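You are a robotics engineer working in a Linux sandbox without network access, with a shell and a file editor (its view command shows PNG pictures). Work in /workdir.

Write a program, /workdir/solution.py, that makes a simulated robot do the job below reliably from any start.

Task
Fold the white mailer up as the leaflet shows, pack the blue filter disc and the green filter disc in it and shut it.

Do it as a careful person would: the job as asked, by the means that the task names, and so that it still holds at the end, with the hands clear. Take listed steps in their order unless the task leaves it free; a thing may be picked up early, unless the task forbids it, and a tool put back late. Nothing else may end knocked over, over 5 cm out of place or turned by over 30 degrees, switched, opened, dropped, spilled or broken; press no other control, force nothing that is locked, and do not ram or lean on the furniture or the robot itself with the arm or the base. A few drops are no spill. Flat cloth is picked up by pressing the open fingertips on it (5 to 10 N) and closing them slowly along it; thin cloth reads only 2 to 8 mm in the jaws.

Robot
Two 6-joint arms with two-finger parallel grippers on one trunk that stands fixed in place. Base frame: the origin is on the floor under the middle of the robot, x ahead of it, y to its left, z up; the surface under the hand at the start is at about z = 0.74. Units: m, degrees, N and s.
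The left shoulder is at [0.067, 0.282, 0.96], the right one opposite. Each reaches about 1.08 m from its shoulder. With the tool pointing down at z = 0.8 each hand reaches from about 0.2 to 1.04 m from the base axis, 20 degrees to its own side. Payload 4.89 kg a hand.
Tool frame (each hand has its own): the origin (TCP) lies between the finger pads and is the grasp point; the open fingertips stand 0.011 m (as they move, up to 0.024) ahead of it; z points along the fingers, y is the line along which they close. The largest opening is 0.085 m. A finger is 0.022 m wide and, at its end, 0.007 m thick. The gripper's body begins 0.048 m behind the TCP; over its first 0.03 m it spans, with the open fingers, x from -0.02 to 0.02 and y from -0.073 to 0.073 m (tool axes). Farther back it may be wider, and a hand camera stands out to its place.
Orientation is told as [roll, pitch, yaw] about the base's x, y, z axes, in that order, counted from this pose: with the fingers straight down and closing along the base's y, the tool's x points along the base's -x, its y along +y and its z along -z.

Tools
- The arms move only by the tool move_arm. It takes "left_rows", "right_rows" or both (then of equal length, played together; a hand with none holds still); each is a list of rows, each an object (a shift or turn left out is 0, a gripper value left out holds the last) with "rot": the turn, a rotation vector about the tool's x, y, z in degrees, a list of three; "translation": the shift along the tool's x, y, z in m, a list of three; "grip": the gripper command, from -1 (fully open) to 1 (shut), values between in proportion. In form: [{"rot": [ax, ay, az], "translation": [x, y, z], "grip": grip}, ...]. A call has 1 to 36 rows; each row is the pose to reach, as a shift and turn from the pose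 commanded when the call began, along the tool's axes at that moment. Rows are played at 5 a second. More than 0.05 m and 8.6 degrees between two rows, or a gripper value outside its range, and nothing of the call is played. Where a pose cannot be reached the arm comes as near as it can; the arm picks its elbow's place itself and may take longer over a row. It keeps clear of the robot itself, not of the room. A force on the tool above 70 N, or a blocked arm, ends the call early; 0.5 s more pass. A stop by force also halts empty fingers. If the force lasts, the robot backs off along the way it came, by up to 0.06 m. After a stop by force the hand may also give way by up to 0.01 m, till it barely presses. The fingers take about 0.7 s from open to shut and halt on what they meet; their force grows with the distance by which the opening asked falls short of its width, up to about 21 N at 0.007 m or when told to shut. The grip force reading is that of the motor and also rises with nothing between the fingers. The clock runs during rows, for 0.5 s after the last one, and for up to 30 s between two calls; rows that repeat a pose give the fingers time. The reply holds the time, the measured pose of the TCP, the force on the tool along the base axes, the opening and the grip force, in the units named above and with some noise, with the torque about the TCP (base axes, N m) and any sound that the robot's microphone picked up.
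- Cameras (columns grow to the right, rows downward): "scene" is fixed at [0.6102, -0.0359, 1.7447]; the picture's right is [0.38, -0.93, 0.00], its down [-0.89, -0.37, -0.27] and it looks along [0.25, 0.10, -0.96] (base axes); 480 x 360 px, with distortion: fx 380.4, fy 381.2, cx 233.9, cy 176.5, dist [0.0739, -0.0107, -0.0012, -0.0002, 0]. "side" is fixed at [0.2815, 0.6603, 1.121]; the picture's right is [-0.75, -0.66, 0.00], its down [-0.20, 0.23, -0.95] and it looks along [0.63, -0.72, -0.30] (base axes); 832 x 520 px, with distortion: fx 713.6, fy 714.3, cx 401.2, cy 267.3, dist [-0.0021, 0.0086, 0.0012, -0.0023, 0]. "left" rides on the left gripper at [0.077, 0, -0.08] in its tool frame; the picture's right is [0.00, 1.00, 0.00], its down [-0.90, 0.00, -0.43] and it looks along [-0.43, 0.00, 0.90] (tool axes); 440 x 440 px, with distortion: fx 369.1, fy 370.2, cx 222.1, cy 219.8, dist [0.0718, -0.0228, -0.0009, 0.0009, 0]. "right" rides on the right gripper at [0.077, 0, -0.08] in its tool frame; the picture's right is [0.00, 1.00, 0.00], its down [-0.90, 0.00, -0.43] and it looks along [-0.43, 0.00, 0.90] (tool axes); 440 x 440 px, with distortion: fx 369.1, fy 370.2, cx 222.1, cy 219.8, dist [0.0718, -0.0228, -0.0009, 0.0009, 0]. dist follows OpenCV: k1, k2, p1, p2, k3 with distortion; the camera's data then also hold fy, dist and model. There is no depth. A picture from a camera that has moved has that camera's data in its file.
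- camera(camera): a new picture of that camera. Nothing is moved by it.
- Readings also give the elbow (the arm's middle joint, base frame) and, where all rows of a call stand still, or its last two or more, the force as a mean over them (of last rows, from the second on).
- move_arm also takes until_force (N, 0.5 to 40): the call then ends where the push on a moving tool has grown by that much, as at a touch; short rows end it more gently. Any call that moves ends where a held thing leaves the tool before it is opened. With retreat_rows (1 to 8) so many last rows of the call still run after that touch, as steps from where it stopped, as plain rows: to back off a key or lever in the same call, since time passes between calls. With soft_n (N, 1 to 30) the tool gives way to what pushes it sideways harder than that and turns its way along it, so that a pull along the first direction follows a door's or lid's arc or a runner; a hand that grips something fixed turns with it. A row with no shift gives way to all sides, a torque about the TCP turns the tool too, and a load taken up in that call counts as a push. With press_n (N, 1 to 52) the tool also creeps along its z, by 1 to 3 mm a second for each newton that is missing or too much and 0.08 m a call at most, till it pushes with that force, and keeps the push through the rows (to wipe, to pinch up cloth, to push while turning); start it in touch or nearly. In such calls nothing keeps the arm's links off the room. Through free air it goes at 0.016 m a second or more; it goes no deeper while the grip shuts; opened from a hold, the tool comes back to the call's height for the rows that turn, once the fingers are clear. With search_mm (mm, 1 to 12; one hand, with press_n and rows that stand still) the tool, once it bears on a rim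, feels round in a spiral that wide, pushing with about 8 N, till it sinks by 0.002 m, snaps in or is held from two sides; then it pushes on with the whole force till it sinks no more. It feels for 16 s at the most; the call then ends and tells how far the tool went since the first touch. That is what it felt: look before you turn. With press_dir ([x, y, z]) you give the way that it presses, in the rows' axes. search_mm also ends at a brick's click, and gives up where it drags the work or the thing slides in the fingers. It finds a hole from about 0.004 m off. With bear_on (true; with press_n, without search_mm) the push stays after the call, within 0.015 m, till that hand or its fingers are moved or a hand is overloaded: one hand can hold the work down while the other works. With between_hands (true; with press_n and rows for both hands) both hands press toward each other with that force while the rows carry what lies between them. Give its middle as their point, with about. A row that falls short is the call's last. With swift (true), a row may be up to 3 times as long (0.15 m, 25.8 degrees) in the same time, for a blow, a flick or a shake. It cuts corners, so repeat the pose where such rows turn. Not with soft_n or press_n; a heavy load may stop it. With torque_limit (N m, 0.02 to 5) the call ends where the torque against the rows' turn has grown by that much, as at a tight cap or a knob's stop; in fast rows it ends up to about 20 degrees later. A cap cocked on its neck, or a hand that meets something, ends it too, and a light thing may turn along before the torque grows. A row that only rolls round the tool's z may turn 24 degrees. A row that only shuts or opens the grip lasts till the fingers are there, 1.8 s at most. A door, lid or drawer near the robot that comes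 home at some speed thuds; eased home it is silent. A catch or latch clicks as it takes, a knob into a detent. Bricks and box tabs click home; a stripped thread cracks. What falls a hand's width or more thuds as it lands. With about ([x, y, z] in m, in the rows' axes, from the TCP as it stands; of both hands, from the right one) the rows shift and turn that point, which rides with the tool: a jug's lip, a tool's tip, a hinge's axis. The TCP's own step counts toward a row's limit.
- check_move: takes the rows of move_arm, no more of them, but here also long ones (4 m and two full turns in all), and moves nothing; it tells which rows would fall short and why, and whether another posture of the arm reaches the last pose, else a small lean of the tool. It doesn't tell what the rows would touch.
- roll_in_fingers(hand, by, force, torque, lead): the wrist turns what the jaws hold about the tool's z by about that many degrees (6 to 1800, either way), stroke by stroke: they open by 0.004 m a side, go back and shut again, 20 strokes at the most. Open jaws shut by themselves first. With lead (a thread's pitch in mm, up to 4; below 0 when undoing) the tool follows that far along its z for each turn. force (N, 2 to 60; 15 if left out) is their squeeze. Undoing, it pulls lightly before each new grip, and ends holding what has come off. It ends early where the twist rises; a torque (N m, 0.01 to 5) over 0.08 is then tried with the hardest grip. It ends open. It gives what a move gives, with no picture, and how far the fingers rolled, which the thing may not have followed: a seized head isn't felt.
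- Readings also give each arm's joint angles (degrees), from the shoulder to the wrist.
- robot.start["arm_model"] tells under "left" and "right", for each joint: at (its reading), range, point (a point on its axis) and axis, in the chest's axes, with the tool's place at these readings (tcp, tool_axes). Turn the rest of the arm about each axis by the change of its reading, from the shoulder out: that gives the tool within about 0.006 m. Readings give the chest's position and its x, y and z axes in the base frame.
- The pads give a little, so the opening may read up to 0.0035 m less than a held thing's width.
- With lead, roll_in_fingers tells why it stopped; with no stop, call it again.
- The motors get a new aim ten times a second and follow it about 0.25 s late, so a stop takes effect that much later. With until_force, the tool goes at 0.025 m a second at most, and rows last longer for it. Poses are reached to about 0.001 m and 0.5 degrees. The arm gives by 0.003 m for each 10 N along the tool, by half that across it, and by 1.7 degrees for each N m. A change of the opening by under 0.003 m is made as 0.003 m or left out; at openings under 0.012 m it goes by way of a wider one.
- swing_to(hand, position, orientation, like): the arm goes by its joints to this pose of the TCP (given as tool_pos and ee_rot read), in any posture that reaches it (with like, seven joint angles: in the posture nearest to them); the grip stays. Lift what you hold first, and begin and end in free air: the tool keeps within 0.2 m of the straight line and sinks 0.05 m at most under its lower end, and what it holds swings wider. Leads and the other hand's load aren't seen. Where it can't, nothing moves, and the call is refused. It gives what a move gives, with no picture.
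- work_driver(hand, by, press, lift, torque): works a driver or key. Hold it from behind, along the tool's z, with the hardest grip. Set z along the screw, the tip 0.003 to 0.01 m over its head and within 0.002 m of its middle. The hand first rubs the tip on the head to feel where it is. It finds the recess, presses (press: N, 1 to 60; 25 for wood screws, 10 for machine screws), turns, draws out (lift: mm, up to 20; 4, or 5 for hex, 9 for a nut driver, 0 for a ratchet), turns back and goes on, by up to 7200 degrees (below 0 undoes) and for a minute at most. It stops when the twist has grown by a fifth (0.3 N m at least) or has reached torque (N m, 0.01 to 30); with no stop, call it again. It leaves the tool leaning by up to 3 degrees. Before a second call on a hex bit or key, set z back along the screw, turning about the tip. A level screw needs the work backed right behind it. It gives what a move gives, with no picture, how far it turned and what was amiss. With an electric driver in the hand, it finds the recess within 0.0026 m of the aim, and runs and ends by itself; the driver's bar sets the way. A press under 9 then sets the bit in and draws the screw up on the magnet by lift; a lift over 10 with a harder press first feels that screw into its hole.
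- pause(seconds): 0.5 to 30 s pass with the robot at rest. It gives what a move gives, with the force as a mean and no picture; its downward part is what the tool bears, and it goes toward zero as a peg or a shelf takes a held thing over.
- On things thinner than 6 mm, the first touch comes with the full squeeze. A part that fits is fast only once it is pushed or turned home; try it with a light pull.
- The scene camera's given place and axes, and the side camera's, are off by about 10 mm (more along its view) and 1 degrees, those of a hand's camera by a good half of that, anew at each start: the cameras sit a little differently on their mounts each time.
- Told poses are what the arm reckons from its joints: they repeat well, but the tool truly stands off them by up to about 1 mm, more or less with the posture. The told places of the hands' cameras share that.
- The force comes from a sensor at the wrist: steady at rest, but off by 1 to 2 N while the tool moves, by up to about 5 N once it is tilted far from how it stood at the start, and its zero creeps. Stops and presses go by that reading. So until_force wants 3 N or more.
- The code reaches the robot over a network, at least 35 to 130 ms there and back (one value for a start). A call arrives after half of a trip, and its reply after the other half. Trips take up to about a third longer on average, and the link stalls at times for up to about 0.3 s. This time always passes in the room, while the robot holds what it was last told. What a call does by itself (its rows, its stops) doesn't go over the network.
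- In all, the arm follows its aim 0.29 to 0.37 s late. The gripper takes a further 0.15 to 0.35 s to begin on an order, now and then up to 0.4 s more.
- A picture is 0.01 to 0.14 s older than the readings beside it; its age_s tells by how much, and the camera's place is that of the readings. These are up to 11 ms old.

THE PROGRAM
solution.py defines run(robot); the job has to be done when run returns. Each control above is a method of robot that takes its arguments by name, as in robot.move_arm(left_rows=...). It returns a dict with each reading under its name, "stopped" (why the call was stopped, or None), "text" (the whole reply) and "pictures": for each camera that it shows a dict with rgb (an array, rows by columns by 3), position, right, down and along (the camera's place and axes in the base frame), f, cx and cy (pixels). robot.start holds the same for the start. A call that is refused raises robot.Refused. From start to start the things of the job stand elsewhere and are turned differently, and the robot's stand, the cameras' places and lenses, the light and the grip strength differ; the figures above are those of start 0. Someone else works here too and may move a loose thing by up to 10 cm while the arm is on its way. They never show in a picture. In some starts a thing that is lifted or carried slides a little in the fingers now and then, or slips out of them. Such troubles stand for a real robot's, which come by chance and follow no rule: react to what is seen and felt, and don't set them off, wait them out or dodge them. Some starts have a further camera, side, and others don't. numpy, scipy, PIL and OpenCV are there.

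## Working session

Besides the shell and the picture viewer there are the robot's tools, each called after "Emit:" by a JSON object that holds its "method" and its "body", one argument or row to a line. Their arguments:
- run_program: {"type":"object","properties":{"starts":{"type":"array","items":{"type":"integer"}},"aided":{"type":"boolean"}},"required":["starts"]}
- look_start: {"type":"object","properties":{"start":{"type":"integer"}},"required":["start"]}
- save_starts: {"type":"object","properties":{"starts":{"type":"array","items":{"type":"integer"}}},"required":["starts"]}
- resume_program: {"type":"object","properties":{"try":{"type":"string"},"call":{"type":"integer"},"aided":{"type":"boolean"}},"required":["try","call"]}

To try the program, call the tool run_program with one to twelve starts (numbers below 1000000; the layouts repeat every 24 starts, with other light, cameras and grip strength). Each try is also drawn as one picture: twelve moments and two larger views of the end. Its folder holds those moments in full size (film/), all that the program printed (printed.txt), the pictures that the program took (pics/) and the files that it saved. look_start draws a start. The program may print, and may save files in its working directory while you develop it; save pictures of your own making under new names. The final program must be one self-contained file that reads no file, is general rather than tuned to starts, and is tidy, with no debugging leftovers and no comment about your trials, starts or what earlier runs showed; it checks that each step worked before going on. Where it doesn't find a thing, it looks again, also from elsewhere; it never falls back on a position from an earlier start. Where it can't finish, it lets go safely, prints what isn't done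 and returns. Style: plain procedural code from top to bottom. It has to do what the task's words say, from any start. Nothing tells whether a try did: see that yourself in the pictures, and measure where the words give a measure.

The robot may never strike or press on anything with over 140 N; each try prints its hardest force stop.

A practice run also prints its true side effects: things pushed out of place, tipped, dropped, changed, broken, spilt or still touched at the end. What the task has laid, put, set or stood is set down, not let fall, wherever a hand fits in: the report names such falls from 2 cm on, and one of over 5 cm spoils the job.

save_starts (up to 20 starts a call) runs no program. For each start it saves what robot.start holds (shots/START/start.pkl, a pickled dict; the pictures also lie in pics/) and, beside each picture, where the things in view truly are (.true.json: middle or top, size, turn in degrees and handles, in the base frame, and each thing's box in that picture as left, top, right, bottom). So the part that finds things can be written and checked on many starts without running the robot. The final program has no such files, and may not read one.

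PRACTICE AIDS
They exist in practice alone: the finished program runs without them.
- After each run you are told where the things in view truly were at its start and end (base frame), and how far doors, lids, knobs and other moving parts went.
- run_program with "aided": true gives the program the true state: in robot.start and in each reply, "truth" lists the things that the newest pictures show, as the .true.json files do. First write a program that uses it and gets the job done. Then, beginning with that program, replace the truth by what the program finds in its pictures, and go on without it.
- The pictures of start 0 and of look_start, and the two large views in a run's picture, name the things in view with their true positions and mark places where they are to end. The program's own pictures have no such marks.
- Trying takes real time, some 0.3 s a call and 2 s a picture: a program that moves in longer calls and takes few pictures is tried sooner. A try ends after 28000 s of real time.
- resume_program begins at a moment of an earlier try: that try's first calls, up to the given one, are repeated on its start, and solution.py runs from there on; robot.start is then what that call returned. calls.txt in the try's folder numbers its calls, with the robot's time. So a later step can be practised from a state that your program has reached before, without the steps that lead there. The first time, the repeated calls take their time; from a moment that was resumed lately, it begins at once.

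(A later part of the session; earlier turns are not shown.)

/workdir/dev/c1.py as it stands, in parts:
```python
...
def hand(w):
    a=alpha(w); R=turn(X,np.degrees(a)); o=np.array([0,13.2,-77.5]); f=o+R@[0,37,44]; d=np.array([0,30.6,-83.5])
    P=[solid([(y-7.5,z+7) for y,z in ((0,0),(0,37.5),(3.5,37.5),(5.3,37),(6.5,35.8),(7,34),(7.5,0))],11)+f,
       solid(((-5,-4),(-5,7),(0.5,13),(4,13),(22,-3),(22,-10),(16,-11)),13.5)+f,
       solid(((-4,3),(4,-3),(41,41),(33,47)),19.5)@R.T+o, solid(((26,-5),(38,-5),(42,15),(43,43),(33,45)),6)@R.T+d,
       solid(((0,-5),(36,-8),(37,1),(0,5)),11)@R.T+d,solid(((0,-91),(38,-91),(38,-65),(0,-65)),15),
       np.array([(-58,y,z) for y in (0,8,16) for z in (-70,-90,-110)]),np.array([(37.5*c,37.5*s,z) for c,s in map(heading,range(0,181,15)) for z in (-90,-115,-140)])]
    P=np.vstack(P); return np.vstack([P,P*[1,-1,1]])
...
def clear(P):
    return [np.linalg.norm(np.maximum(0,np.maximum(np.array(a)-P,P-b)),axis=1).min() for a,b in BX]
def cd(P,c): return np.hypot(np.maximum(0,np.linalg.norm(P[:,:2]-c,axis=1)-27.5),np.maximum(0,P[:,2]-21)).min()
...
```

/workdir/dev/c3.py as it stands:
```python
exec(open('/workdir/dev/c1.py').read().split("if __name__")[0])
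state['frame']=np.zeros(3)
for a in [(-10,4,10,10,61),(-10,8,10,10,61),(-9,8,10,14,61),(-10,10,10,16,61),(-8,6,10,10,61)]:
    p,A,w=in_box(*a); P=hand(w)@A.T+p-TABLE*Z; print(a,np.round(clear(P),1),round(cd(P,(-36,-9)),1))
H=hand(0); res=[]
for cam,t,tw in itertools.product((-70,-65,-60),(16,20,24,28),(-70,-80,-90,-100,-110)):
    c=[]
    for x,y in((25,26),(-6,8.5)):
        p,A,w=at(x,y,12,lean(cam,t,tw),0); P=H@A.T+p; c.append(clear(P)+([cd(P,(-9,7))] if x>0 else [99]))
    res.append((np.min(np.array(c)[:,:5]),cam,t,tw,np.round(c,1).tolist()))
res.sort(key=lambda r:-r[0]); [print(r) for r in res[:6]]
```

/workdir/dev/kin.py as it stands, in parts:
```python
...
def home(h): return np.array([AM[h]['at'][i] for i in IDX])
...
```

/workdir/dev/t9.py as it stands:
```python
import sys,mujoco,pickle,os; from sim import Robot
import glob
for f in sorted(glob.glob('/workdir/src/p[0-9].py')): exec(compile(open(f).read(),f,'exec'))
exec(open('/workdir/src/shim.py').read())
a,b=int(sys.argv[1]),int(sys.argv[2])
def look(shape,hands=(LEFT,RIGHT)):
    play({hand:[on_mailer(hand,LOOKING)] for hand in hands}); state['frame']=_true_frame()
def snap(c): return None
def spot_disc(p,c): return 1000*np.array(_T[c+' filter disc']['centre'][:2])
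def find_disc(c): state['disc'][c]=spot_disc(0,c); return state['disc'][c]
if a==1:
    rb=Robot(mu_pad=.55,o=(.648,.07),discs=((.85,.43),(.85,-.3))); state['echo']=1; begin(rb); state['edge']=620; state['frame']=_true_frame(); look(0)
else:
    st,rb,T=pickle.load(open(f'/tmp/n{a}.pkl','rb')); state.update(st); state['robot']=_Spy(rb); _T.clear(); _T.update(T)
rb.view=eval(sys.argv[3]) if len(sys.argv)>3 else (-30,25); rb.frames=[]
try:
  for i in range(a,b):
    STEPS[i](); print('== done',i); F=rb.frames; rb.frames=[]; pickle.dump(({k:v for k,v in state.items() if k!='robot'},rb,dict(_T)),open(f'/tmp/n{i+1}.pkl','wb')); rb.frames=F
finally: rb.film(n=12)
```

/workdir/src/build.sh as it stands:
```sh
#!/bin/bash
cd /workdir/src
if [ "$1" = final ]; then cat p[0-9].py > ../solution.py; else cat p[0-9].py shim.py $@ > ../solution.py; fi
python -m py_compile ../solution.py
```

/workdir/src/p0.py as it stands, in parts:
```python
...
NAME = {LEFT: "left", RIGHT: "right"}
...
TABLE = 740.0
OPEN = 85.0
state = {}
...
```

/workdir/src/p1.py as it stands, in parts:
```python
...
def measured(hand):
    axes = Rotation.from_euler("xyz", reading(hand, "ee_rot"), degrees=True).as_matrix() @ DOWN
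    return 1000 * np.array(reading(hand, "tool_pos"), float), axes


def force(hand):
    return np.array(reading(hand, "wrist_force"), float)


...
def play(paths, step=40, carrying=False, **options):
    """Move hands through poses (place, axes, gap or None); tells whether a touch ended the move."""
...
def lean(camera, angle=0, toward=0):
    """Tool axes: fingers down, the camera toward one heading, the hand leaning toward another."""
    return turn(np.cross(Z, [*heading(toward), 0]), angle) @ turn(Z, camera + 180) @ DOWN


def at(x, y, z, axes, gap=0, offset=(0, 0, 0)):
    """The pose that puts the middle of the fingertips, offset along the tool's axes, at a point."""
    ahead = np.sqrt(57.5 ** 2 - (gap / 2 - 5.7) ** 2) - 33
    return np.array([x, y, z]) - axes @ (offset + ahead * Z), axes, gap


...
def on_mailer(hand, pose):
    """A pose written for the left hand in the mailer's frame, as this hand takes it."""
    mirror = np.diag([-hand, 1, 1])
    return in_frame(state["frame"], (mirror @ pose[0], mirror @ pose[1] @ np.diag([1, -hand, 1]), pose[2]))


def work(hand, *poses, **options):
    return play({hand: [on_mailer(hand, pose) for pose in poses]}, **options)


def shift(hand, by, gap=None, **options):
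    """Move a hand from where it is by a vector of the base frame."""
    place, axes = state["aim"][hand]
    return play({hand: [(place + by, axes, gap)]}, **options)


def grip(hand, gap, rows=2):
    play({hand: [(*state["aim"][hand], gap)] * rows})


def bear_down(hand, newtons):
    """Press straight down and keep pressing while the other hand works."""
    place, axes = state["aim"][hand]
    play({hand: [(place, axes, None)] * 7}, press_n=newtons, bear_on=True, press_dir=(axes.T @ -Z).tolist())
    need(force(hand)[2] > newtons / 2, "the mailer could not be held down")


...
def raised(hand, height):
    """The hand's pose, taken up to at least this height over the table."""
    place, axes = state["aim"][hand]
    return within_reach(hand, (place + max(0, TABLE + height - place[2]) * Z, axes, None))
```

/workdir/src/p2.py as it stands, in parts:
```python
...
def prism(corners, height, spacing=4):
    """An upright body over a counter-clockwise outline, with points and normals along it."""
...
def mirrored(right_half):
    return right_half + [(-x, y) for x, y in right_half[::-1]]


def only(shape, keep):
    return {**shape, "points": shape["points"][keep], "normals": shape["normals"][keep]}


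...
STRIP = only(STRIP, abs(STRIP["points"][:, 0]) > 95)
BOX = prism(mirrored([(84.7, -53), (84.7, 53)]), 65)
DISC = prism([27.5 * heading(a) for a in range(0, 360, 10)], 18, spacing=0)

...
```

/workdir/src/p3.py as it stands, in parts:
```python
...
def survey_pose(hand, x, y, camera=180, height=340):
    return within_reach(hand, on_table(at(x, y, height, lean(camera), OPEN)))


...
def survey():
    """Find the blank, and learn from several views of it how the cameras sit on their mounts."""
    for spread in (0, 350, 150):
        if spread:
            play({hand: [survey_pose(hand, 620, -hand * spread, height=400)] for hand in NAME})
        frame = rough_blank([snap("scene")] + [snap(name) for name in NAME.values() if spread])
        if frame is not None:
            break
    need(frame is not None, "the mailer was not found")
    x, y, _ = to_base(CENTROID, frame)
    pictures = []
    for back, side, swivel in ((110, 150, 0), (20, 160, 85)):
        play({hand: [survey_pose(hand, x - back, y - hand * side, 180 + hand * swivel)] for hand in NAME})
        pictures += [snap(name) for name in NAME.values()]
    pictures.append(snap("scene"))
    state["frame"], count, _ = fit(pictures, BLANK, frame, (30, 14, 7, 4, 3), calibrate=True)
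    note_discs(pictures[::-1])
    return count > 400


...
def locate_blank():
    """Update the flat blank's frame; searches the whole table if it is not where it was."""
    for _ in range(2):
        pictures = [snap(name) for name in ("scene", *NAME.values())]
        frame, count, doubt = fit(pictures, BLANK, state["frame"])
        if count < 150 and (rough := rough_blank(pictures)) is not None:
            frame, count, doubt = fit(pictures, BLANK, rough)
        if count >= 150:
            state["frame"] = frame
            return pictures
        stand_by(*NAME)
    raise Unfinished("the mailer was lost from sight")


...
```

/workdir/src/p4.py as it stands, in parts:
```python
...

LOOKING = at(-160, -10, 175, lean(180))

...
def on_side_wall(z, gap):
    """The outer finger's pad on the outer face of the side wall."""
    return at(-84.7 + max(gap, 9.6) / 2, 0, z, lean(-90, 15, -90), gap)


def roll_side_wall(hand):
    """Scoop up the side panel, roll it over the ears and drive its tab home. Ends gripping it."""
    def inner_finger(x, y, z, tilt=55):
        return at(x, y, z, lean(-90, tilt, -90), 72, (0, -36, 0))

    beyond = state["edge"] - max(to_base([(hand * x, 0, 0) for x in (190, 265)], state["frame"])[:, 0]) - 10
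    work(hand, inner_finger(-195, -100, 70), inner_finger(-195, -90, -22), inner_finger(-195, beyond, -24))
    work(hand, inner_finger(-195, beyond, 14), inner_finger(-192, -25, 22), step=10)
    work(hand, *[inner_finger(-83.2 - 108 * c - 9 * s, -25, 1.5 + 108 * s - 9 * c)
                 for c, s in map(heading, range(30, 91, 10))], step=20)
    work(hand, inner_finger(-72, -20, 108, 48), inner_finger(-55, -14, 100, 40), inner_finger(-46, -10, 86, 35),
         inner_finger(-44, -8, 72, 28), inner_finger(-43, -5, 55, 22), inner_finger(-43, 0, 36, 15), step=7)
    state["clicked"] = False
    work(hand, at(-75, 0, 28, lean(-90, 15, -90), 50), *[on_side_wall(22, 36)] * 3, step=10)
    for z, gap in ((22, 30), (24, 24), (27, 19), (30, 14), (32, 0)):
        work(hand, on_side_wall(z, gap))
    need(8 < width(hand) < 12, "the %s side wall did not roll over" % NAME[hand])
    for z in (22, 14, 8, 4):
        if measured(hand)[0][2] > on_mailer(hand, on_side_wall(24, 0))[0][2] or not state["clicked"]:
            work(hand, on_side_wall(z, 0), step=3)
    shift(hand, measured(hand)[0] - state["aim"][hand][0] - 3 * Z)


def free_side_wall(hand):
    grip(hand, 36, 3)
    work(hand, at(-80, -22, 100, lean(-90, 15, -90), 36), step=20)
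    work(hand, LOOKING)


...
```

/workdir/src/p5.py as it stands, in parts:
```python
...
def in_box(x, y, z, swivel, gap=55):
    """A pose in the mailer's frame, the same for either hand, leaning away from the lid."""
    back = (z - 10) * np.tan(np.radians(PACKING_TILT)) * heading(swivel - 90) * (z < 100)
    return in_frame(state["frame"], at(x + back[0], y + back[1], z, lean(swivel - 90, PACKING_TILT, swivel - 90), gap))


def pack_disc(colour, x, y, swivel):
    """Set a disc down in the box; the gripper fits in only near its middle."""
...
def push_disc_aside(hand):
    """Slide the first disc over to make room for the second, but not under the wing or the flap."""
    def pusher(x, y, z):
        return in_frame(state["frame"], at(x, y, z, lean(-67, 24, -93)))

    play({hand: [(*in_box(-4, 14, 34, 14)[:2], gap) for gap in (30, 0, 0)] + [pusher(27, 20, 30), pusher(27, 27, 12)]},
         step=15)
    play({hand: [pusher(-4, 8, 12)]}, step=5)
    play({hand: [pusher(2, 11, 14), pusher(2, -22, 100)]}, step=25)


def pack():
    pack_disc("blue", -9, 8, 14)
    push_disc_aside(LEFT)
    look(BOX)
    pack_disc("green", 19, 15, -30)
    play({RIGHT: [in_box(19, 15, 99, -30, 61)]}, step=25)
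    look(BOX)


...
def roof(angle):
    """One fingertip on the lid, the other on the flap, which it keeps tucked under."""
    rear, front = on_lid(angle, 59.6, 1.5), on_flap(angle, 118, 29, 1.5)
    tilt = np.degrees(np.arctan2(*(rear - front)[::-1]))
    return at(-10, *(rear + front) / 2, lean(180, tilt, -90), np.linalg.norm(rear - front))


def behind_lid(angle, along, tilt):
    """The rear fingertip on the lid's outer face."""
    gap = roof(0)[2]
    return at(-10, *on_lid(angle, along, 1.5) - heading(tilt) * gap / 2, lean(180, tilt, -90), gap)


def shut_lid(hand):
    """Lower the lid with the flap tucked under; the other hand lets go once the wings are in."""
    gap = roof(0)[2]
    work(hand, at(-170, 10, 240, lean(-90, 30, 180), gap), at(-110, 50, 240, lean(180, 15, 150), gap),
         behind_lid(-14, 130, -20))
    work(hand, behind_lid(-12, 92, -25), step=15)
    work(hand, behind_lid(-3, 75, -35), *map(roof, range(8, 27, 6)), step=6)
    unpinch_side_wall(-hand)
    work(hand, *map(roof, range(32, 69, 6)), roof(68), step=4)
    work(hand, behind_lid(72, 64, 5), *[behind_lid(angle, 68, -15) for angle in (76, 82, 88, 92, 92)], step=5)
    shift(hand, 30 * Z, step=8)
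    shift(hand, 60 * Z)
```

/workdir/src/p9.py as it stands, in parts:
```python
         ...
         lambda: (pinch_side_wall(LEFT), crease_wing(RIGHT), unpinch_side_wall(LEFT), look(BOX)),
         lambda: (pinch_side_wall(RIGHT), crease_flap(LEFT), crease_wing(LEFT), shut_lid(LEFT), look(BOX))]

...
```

```bash
cd /workdir; python - <<'E'
def sub(f,a,b,n=1):
    p=open(f).read(); assert p.count(a)>=1,(f,a); open(f,'w').write(p.replace(a,b))
sub('src/p2.py','''BOX = prism(mirrored([(84.7, -53), (84.7, 53)]), 65)
''','''BOX = prism(mirrored([(84.7, -50), (84.7, 53)]), 63)
BOX = only(BOX, BOX["normals"][:, 1] < 0.5)
''')
sub('src/p3.py','''    for back, side, swivel in ((110, 150, 0), (20, 160, 85)):
        play({hand: [survey_pose(hand, x - back, y - hand * side, 180 + hand * swivel)] for hand in NAME})
''','''    for back, side, swivel, height in ((110, 150, 0, 340), (20, 160, 85, 340), (20, 140, 85, 100), (70, 140, 0, 70)):
        play({hand: [survey_pose(hand, x - back, y - hand * side, 180 + hand * swivel, height)] for hand in NAME})
''')
sub('src/p3.py','''    pictures.append(snap("scene"))
    state["frame"], count''','''    play({hand: [raised(hand, 120), survey_pose(hand, 560, -hand * 400)] for hand in NAME})
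    pictures.append(snap("scene"))
    state["frame"], count''')
sub('src/p4.py','LOOKING = at(-160, -10, 175, lean(180))','LOOKING = at(-140, -10, 235, lean(180), OPEN)')
sub('src/p4.py','''            state["frame"] = frame
            return pictures
''','''            state["frame"] = frame
            play({hand: [(*state["aim"][hand], 0)] for hand in hands})
            return pictures
''')
sub('src/p4.py','''    work(hand, inner_finger(-195, -100, 70), inner_finger(-195, -90, -22), inner_finger(-195, beyond, -24))
''','''    work(hand, inner_finger(-195, -66, 70), inner_finger(-195, -66, -22), inner_finger(-195, beyond, -24))
''')
sub('src/p4.py','''    for z in (22, 14, 8, 4):
        if measured(hand)[0][2] > on_mailer(hand, on_side_wall(24, 0))[0][2] or not state["clicked"]:
            work(hand, on_side_wall(z, 0), step=3)
''','''    for z in range(22, -15, -6):
        work(hand, on_side_wall(z, 0), step=3)
        if state["clicked"] or force(hand)[2] > 50 or measured(hand)[0][2] < on_mailer(hand, on_side_wall(13, 0))[0][2]:
            break
''')
sub('src/p4.py','''def free_side_wall(hand):
    grip(hand, 36, 3)
    work(hand, at(-80, -22, 100, lean(-90, 15, -90), 36), step=20)
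    work(hand, LOOKING)
''','''def seat_side_wall(hand):
    """Let go of a side wall and press on its top, so that its tab goes fully home."""
    axes = lean(-90, 15, -90)
    grip(hand, 36, 3)
    work(hand, at(-80, -12, 86, axes, 36), step=20)
    work(hand, *[at(-79, 10, 82, axes)] * 4, at(-79, 10, 73, axes))
    bear_down(hand, 40)
    shift(hand, 25 * Z, step=25)
    work(hand, at(-100, -20, 120, axes), LOOKING)
''')
sub('src/p9.py','free_side_wall','seat_side_wall')
sub('src/p5.py','pack_disc("blue", -9, 8, 14)','pack_disc("blue", -9, 4, 13)')
sub('src/p5.py','in_box(-4, 14, 34, 14)','in_box(-4, 10, 34, 13)')
sub('src/p5.py','pusher(27, 20, 30), pusher(27, 27, 12)','pusher(27, 18, 30), pusher(27, 25, 12)')
sub('src/p5.py','pusher(-4, 8, 12)','pusher(-1, 8, 12)')
sub('src/p5.py','pusher(2, 11, 14), pusher(2, -22, 100)','pusher(5, 11, 14), pusher(5, -22, 100)')
sub('src/p5.py','''    work(hand, behind_lid(-12, 92, -25), step=15)
    work(hand, behind_lid(-3, 75, -35), *map(roof, range(8, 27, 6)), step=6)
''','''    work(hand, behind_lid(-12, 92, -22), step=15)
    work(hand, behind_lid(-3, 80, -23), behind_lid(8, 68, -23), roof(20), roof(26), step=6)
''')
E
cd dev; python t9.py 1 11 > /tmp/o.txt 2>&1; grep "{\|Err\|Unf\|done 10\|seat\|shut_lid" /tmp/o.txt | cut -c1-200
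```

```text
19 raise_front_wall:87 t37 L[-50 -65 47] F[1 -3 -1] w-0.0 |  FW=85  {'front_wall/leftfola': 2.9}
48 fold_ears:131 t98 L[-49 32 11] F[-0 -1 1] w-0.0 |  BW=79 LBE=164  {'left_back_ear/leftfolb': 0.8, 'lid/rightdrvb': 0.8}
51 fold_ears:131 t106 L[-49 -32 11] F[-0 1 1] w-0.0 |  BW=85 FW=81 LFE=164  {'left_front_ear/leftfolb': 0.3, 'front_wall/rightcpla': 0.7}
59 fold_ears:130 t122 R[104 104 14] F[-0 -0 -0] w-0.0 |   {'right/WALL': -0.44}
60 fold_ears:131 t126 R[49 32 11] F[0 -1 1] w-0.0 |  BW=80 RBE=164  {'right_back_ear/rightfola': 1.6, 'lid/leftdrva': 0.6}
63 fold_ears:131 t135 R[49 -32 11] F[0 1 1] w-0.0 |  BW=85 RFE=164  {'right_front_ear/rightfola': 0.8}
78 roll_side_wall:177 t160 R[128 -25 110] F[1 -0 -0] w72.0 | off 0.3 0.3 0.1 t1 RBE=89 RFE=89 ROW=84  {'right_inner_wall/rightfola': 2.3}
95 roll_side_wall:177 t183 L[-128 -24 110] F[-1 -0 -0] w72.0 | off -0.6 -0.7 0.1 t1 LBE=89 LFE=89 LIW=7 LOW=84 LWT=8  {'left_inner_wall/leftfolb': 2.7}
108 seat_side_wall:196 t196 R[80 -1 6] F[0 -0 0] w36.1 |   
109 seat_side_wall:197 t198 R[80 -12 86] F[0 -0 0] w36.1 |   
110 seat_side_wall:198 t199 R[79 10 73] F[0 0 -0] w-0.0 | off 1.0 -1.1 -0.0 t0  
111 seat_side_wall:199 t201 R[79 9 68] F[-1 5 40] w-0.0 |   
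112 seat_side_wall:200 t202 R[79 9 93] F[-0 -0 0] w-0.0 |   
113 seat_side_wall:201 t205 R[140 -10 235] F[0 0 0] w85.2 |   
116 seat_side_wall:196 t208 L[-79 -1 6] F[1 -0 4] w36.4 | off 11.7 -0.9 0.3 t0  {'left_inner_wall/leftinnb': 1.1}
117 seat_side_wall:197 t210 L[-80 -12 84] F[-0 -0 0] w36.1 |   
118 seat_side_wall:198 t211 L[-79 10 73] F[-0 0 -0] w-0.0 |   
119 seat_side_wall:199 t213 L[-79 10 51] F[-0 0 0] w-0.0 | off 12.8 -0.8 0.3 t0  
    STEPS[i](); print('== done',i); F=rb.frames; rb.frames=[]; pickle.dump(({k:v for k,v in state.items() if k!='robot'},rb,dict(_T)),open(f'/tmp/n{i+1}.pkl','wb')); rb.frames=F
    roll_side_wall(LEFT), seat_side_wall(RIGHT), draw_box_in(LEFT), seat_side_wall(LEFT), look(BOX)),
  File "/workdir/src/p4.py", line 199, in seat_side_wall
    raise Unfinished(trouble)
Unfinished: the mailer could not be held down
```

```bash
cd /workdir; sed -i 's/on_side_wall(13, 0)/on_side_wall(18, 0)/' src/p4.py; cd dev; python t9.py 7 11 > /tmp/o.txt 2>&1; grep "{\|Err\|Unf\|done 10\|shut_lid\|push_d\|set_down" /tmp/o.txt | cut -c1-200; cd ..; src/build.sh; python - <<'E'
import pickle,numpy as np,json,glob
for s in range(24):
    T=json.load(open(glob.glob(f'/workdir/shots/{s}/pics/*scene.true.json')[0])); T=T if isinstance(T,list) else T.get('things',T)
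    d={t['name']:t for t in T}
    print(s,*[f"{n.split()[0][0]}{np.round(np.array(d[n]['centre'][:2])*1000).astype(int).tolist()}" for n in ('white mailer','blue filter disc','green filter disc') if n in d],d['white mailer']['yaw'] if 'white mailer' in d else '',end=' | ')
E
```

```text
11 roll_side_wall:177 t160 R[128 -25 110] F[1 -0 -0] w72.0 | off 0.3 0.3 0.1 t1 RBE=89 RFE=89 ROW=84  {'right_inner_wall/rightfola': 2.3}
27 roll_side_wall:177 t182 L[-128 -24 110] F[-1 -0 -0] w72.0 |  LBE=89 LFE=89 LIW=7 LOW=84 LWT=8  {'left_inner_wall/leftfolb': 2.0}
62 set_down:130 t232 L[-9 3 9] F[0 -1 5] w54.9 |  blue:-8,2,12 tNone  
63 set_down:134 t232 L[-9 4 9] F[0 -1 3] w54.9 |   
64 set_down:135 t233 L[-9 4 9] F[-0 0 -0] w61.1 |   
66 push_disc_aside:33 t236 L[27 25 12] F[0 0 -0] w-0.0 |   
67 push_disc_aside:35 t238 L[-1 8 12] F[0 0 0] w-0.0 |  blue:-33,-8,12 tNone  
68 push_disc_aside:36 t239 L[5 -22 100] F[-0 -0 0] w-0.0 |   
78 set_down:130 t258 R[17 12 20] F[1 -1 9] w54.9 |  green:16,10,23 tNone  
79 set_down:130 t259 R[18 12 19] F[-0 -2 15] w54.9 |   
80 set_down:130 t260 R[18 13 13] F[-2 -3 8] w54.9 |  blue:-35,-8,11 tNone green:17,11,17 tNone  
81 set_down:134 t261 R[18 13 14] F[-0 -0 -0] w54.8 |   
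82 set_down:135 t262 R[18 13 16] F[0 0 -0] w61.1 |  green:16,9,11 tNone  
106 crease_flap:99 t315 L[-45 24 142] F[0 -1 2] w10.6 |  BW=83 LLW=-6 L=10 TF=118  {'left_lid_wing/leftcpla': 0.9}
115 shut_lid:121 t337 L[-10 66 197] F[0 0 -0] w39.4 |   
116 shut_lid:123 t338 L[-10 54 163] F[-0 -0 3] w39.7 |  BW=85 L=4 TF=80  
117 shut_lid:124 t341 L[-10 9 127] F[-0 2 6] w40.6 |  BW=89 L=26 TF=115  {'right_lid_wing/rightinna': 3.2}
118 unpinch_side_wall:62 t341 R[80 1 42] F[2 -1 -6] w9.5 |   {'right_lid_wing/rightinna': 4.7}
119 unpinch_side_wall:63 t342 R[80 1 44] F[0 -2 -1] w20.0 | off 0.6 1.2 1.0 t0 BW=91 L=23 RLW=96  {'right_lid_wing/rightinna': 2.0}
121 shut_lid:126 t349 L[-10 -22 79] F[0 -1 2] w40.8 |  L=67 blue:-35,-8,12 tNone  
122 shut_lid:127 t352 L[-10 -35 69] F[0 0 3] w39.4 | off 0.2 -4.0 -0.2 t0 FW=83 L=92 TF=88 blue:-35,-8,12 tNone green:16,9,12 tNone  
123 shut_lid:128 t353 L[-10 -35 98] F[0 0 0] w39.4 |   
124 shut_lid:129 t354 L[-10 -35 158] F[0 0 0] w39.4 |   
== done 10
0 w[761, 49] b[798, 322] g[983, -280] -128.0 | 1 w[750, 16] b[914, 296] g[743, -300] -117.0 | 2 w[856, -41] b[899, 276] g[812, -319] 67.0 | 3 w[777, 80] b[989, 325] g[970, -323] -142.0 | 4 w[731, 6] b[762, 321] g[957, -314] -87.0 | 5 w[807, -105] b[897, 229] g[885, -300] 27.0 | 6 w[746, -49] b[877, 248] g[765, -351] -127.0 | 7 w[730, -92] b[838, 248] g[1008, -294] -64.0 | 8 w[720, -36] b[788, 256] g[910, -298] -99.0 | 9 w[783, 89] b[910, 343] g[813, -362] -143.0 | 10 w[790, 1] b[938, 267] g[800, -248] 36.0 | 11 w[770, 9] b[908, 245] g[828, -292] -81.0 | 12 w[757, -160] b[806, 147] g[978, -349] -48.0 | 13 w[786, -29] b[829, 366] g[795, -295] -50.0 | 14 w[851, -139] b[676, 78] g[667, -366] 95.0 | 15 w[812, -2] b[885, 222] g[776, -313] 179.0 | 16 w[848, 6] b[840, 296] g[993, -129] 55.0 | 17 w[747,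 25] b[916, 245] g[910, -199] -94.0 | 18 w[738, -100] b[832, 125] g[956, -313] -84.0 | 19 w[810, 96] b[760, 412] g[1005, -81] 27.0 | 20 w[870, -33] b[878, 249] g[967, -303] 80.0 | 21 w[783, 154] b[727, 363] g[869, -76] -41.0 | 22 w[713, -91] b[957, 142] g[881, -267] -78.0 | 23 w[803, 85] b[837, 273] g[985, -275] 163.0 | 
```

```bash
cd /workdir; sed -i 's/back = (z - 10) \* np.tan(np.radians(PACKING_TILT)) \* heading(swivel - 90) \* (z < 100)/back = max(0, z - 24) * np.tan(np.radians(PACKING_TILT)) * heading(swivel - 90)/' src/p5.py; grep -n "back = " src/p5.py; sed -i 's/lambda: (pinch_side_wall(RIGHT), crease_flap(LEFT), crease_wing(LEFT), shut_lid(LEFT), look(BOX))/lambda: (pinch_side_wall(RIGHT), crease_flap(LEFT), crease_wing(LEFT), shut_lid(LEFT), look(BOX), stand_by(*NAME), snap("scene"))/' src/p9.py; src/build.sh; cat >> dev/c3.py <<'E'
print()
for a in [(19,15,10,-30,61),(19,15,18,-30,61),(19,15,26,-30,61),(19,15,40,-30,61),(19,15,60,-30,61),(-9,4,10,13,61),(-9,4,26,13,61)]:
    p,A,w=in_box(*a); P=hand(w)@A.T+p-TABLE*Z; print(a,np.round(clear(P),1),round(cd(P,(-38,0)),1))
E
python dev/c3.py | tail -7
```

```text
8:    back = max(0, z - 24) * np.tan(np.radians(PACKING_TILT)) * heading(swivel - 90)
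(19, 15, 10, -30, 61) [ 5.8 23.5  7.9  8.1  8.1] 0.0
(19, 15, 18, -30, 61) [ 6.  26.4  8.   8.1  8.1] 1.5
(19, 15, 26, -30, 61) [10.8 26.8  9.8  8.7  8.8] 3.8
(19, 15, 40, -30, 61) [21.8 28.4 15.1 13.1 13.2] 15.2
(19, 15, 60, -30, 61) [25.5 39.6 22.6 19.4 19.5] 35.2
(-9, 4, 10, 13, 61) [14.9  7.6  7.2 28.  20.9] 0.0
(-9, 4, 26, 13, 61) [18.8 12.1 10.4 28.8 21.6] 1.2
```

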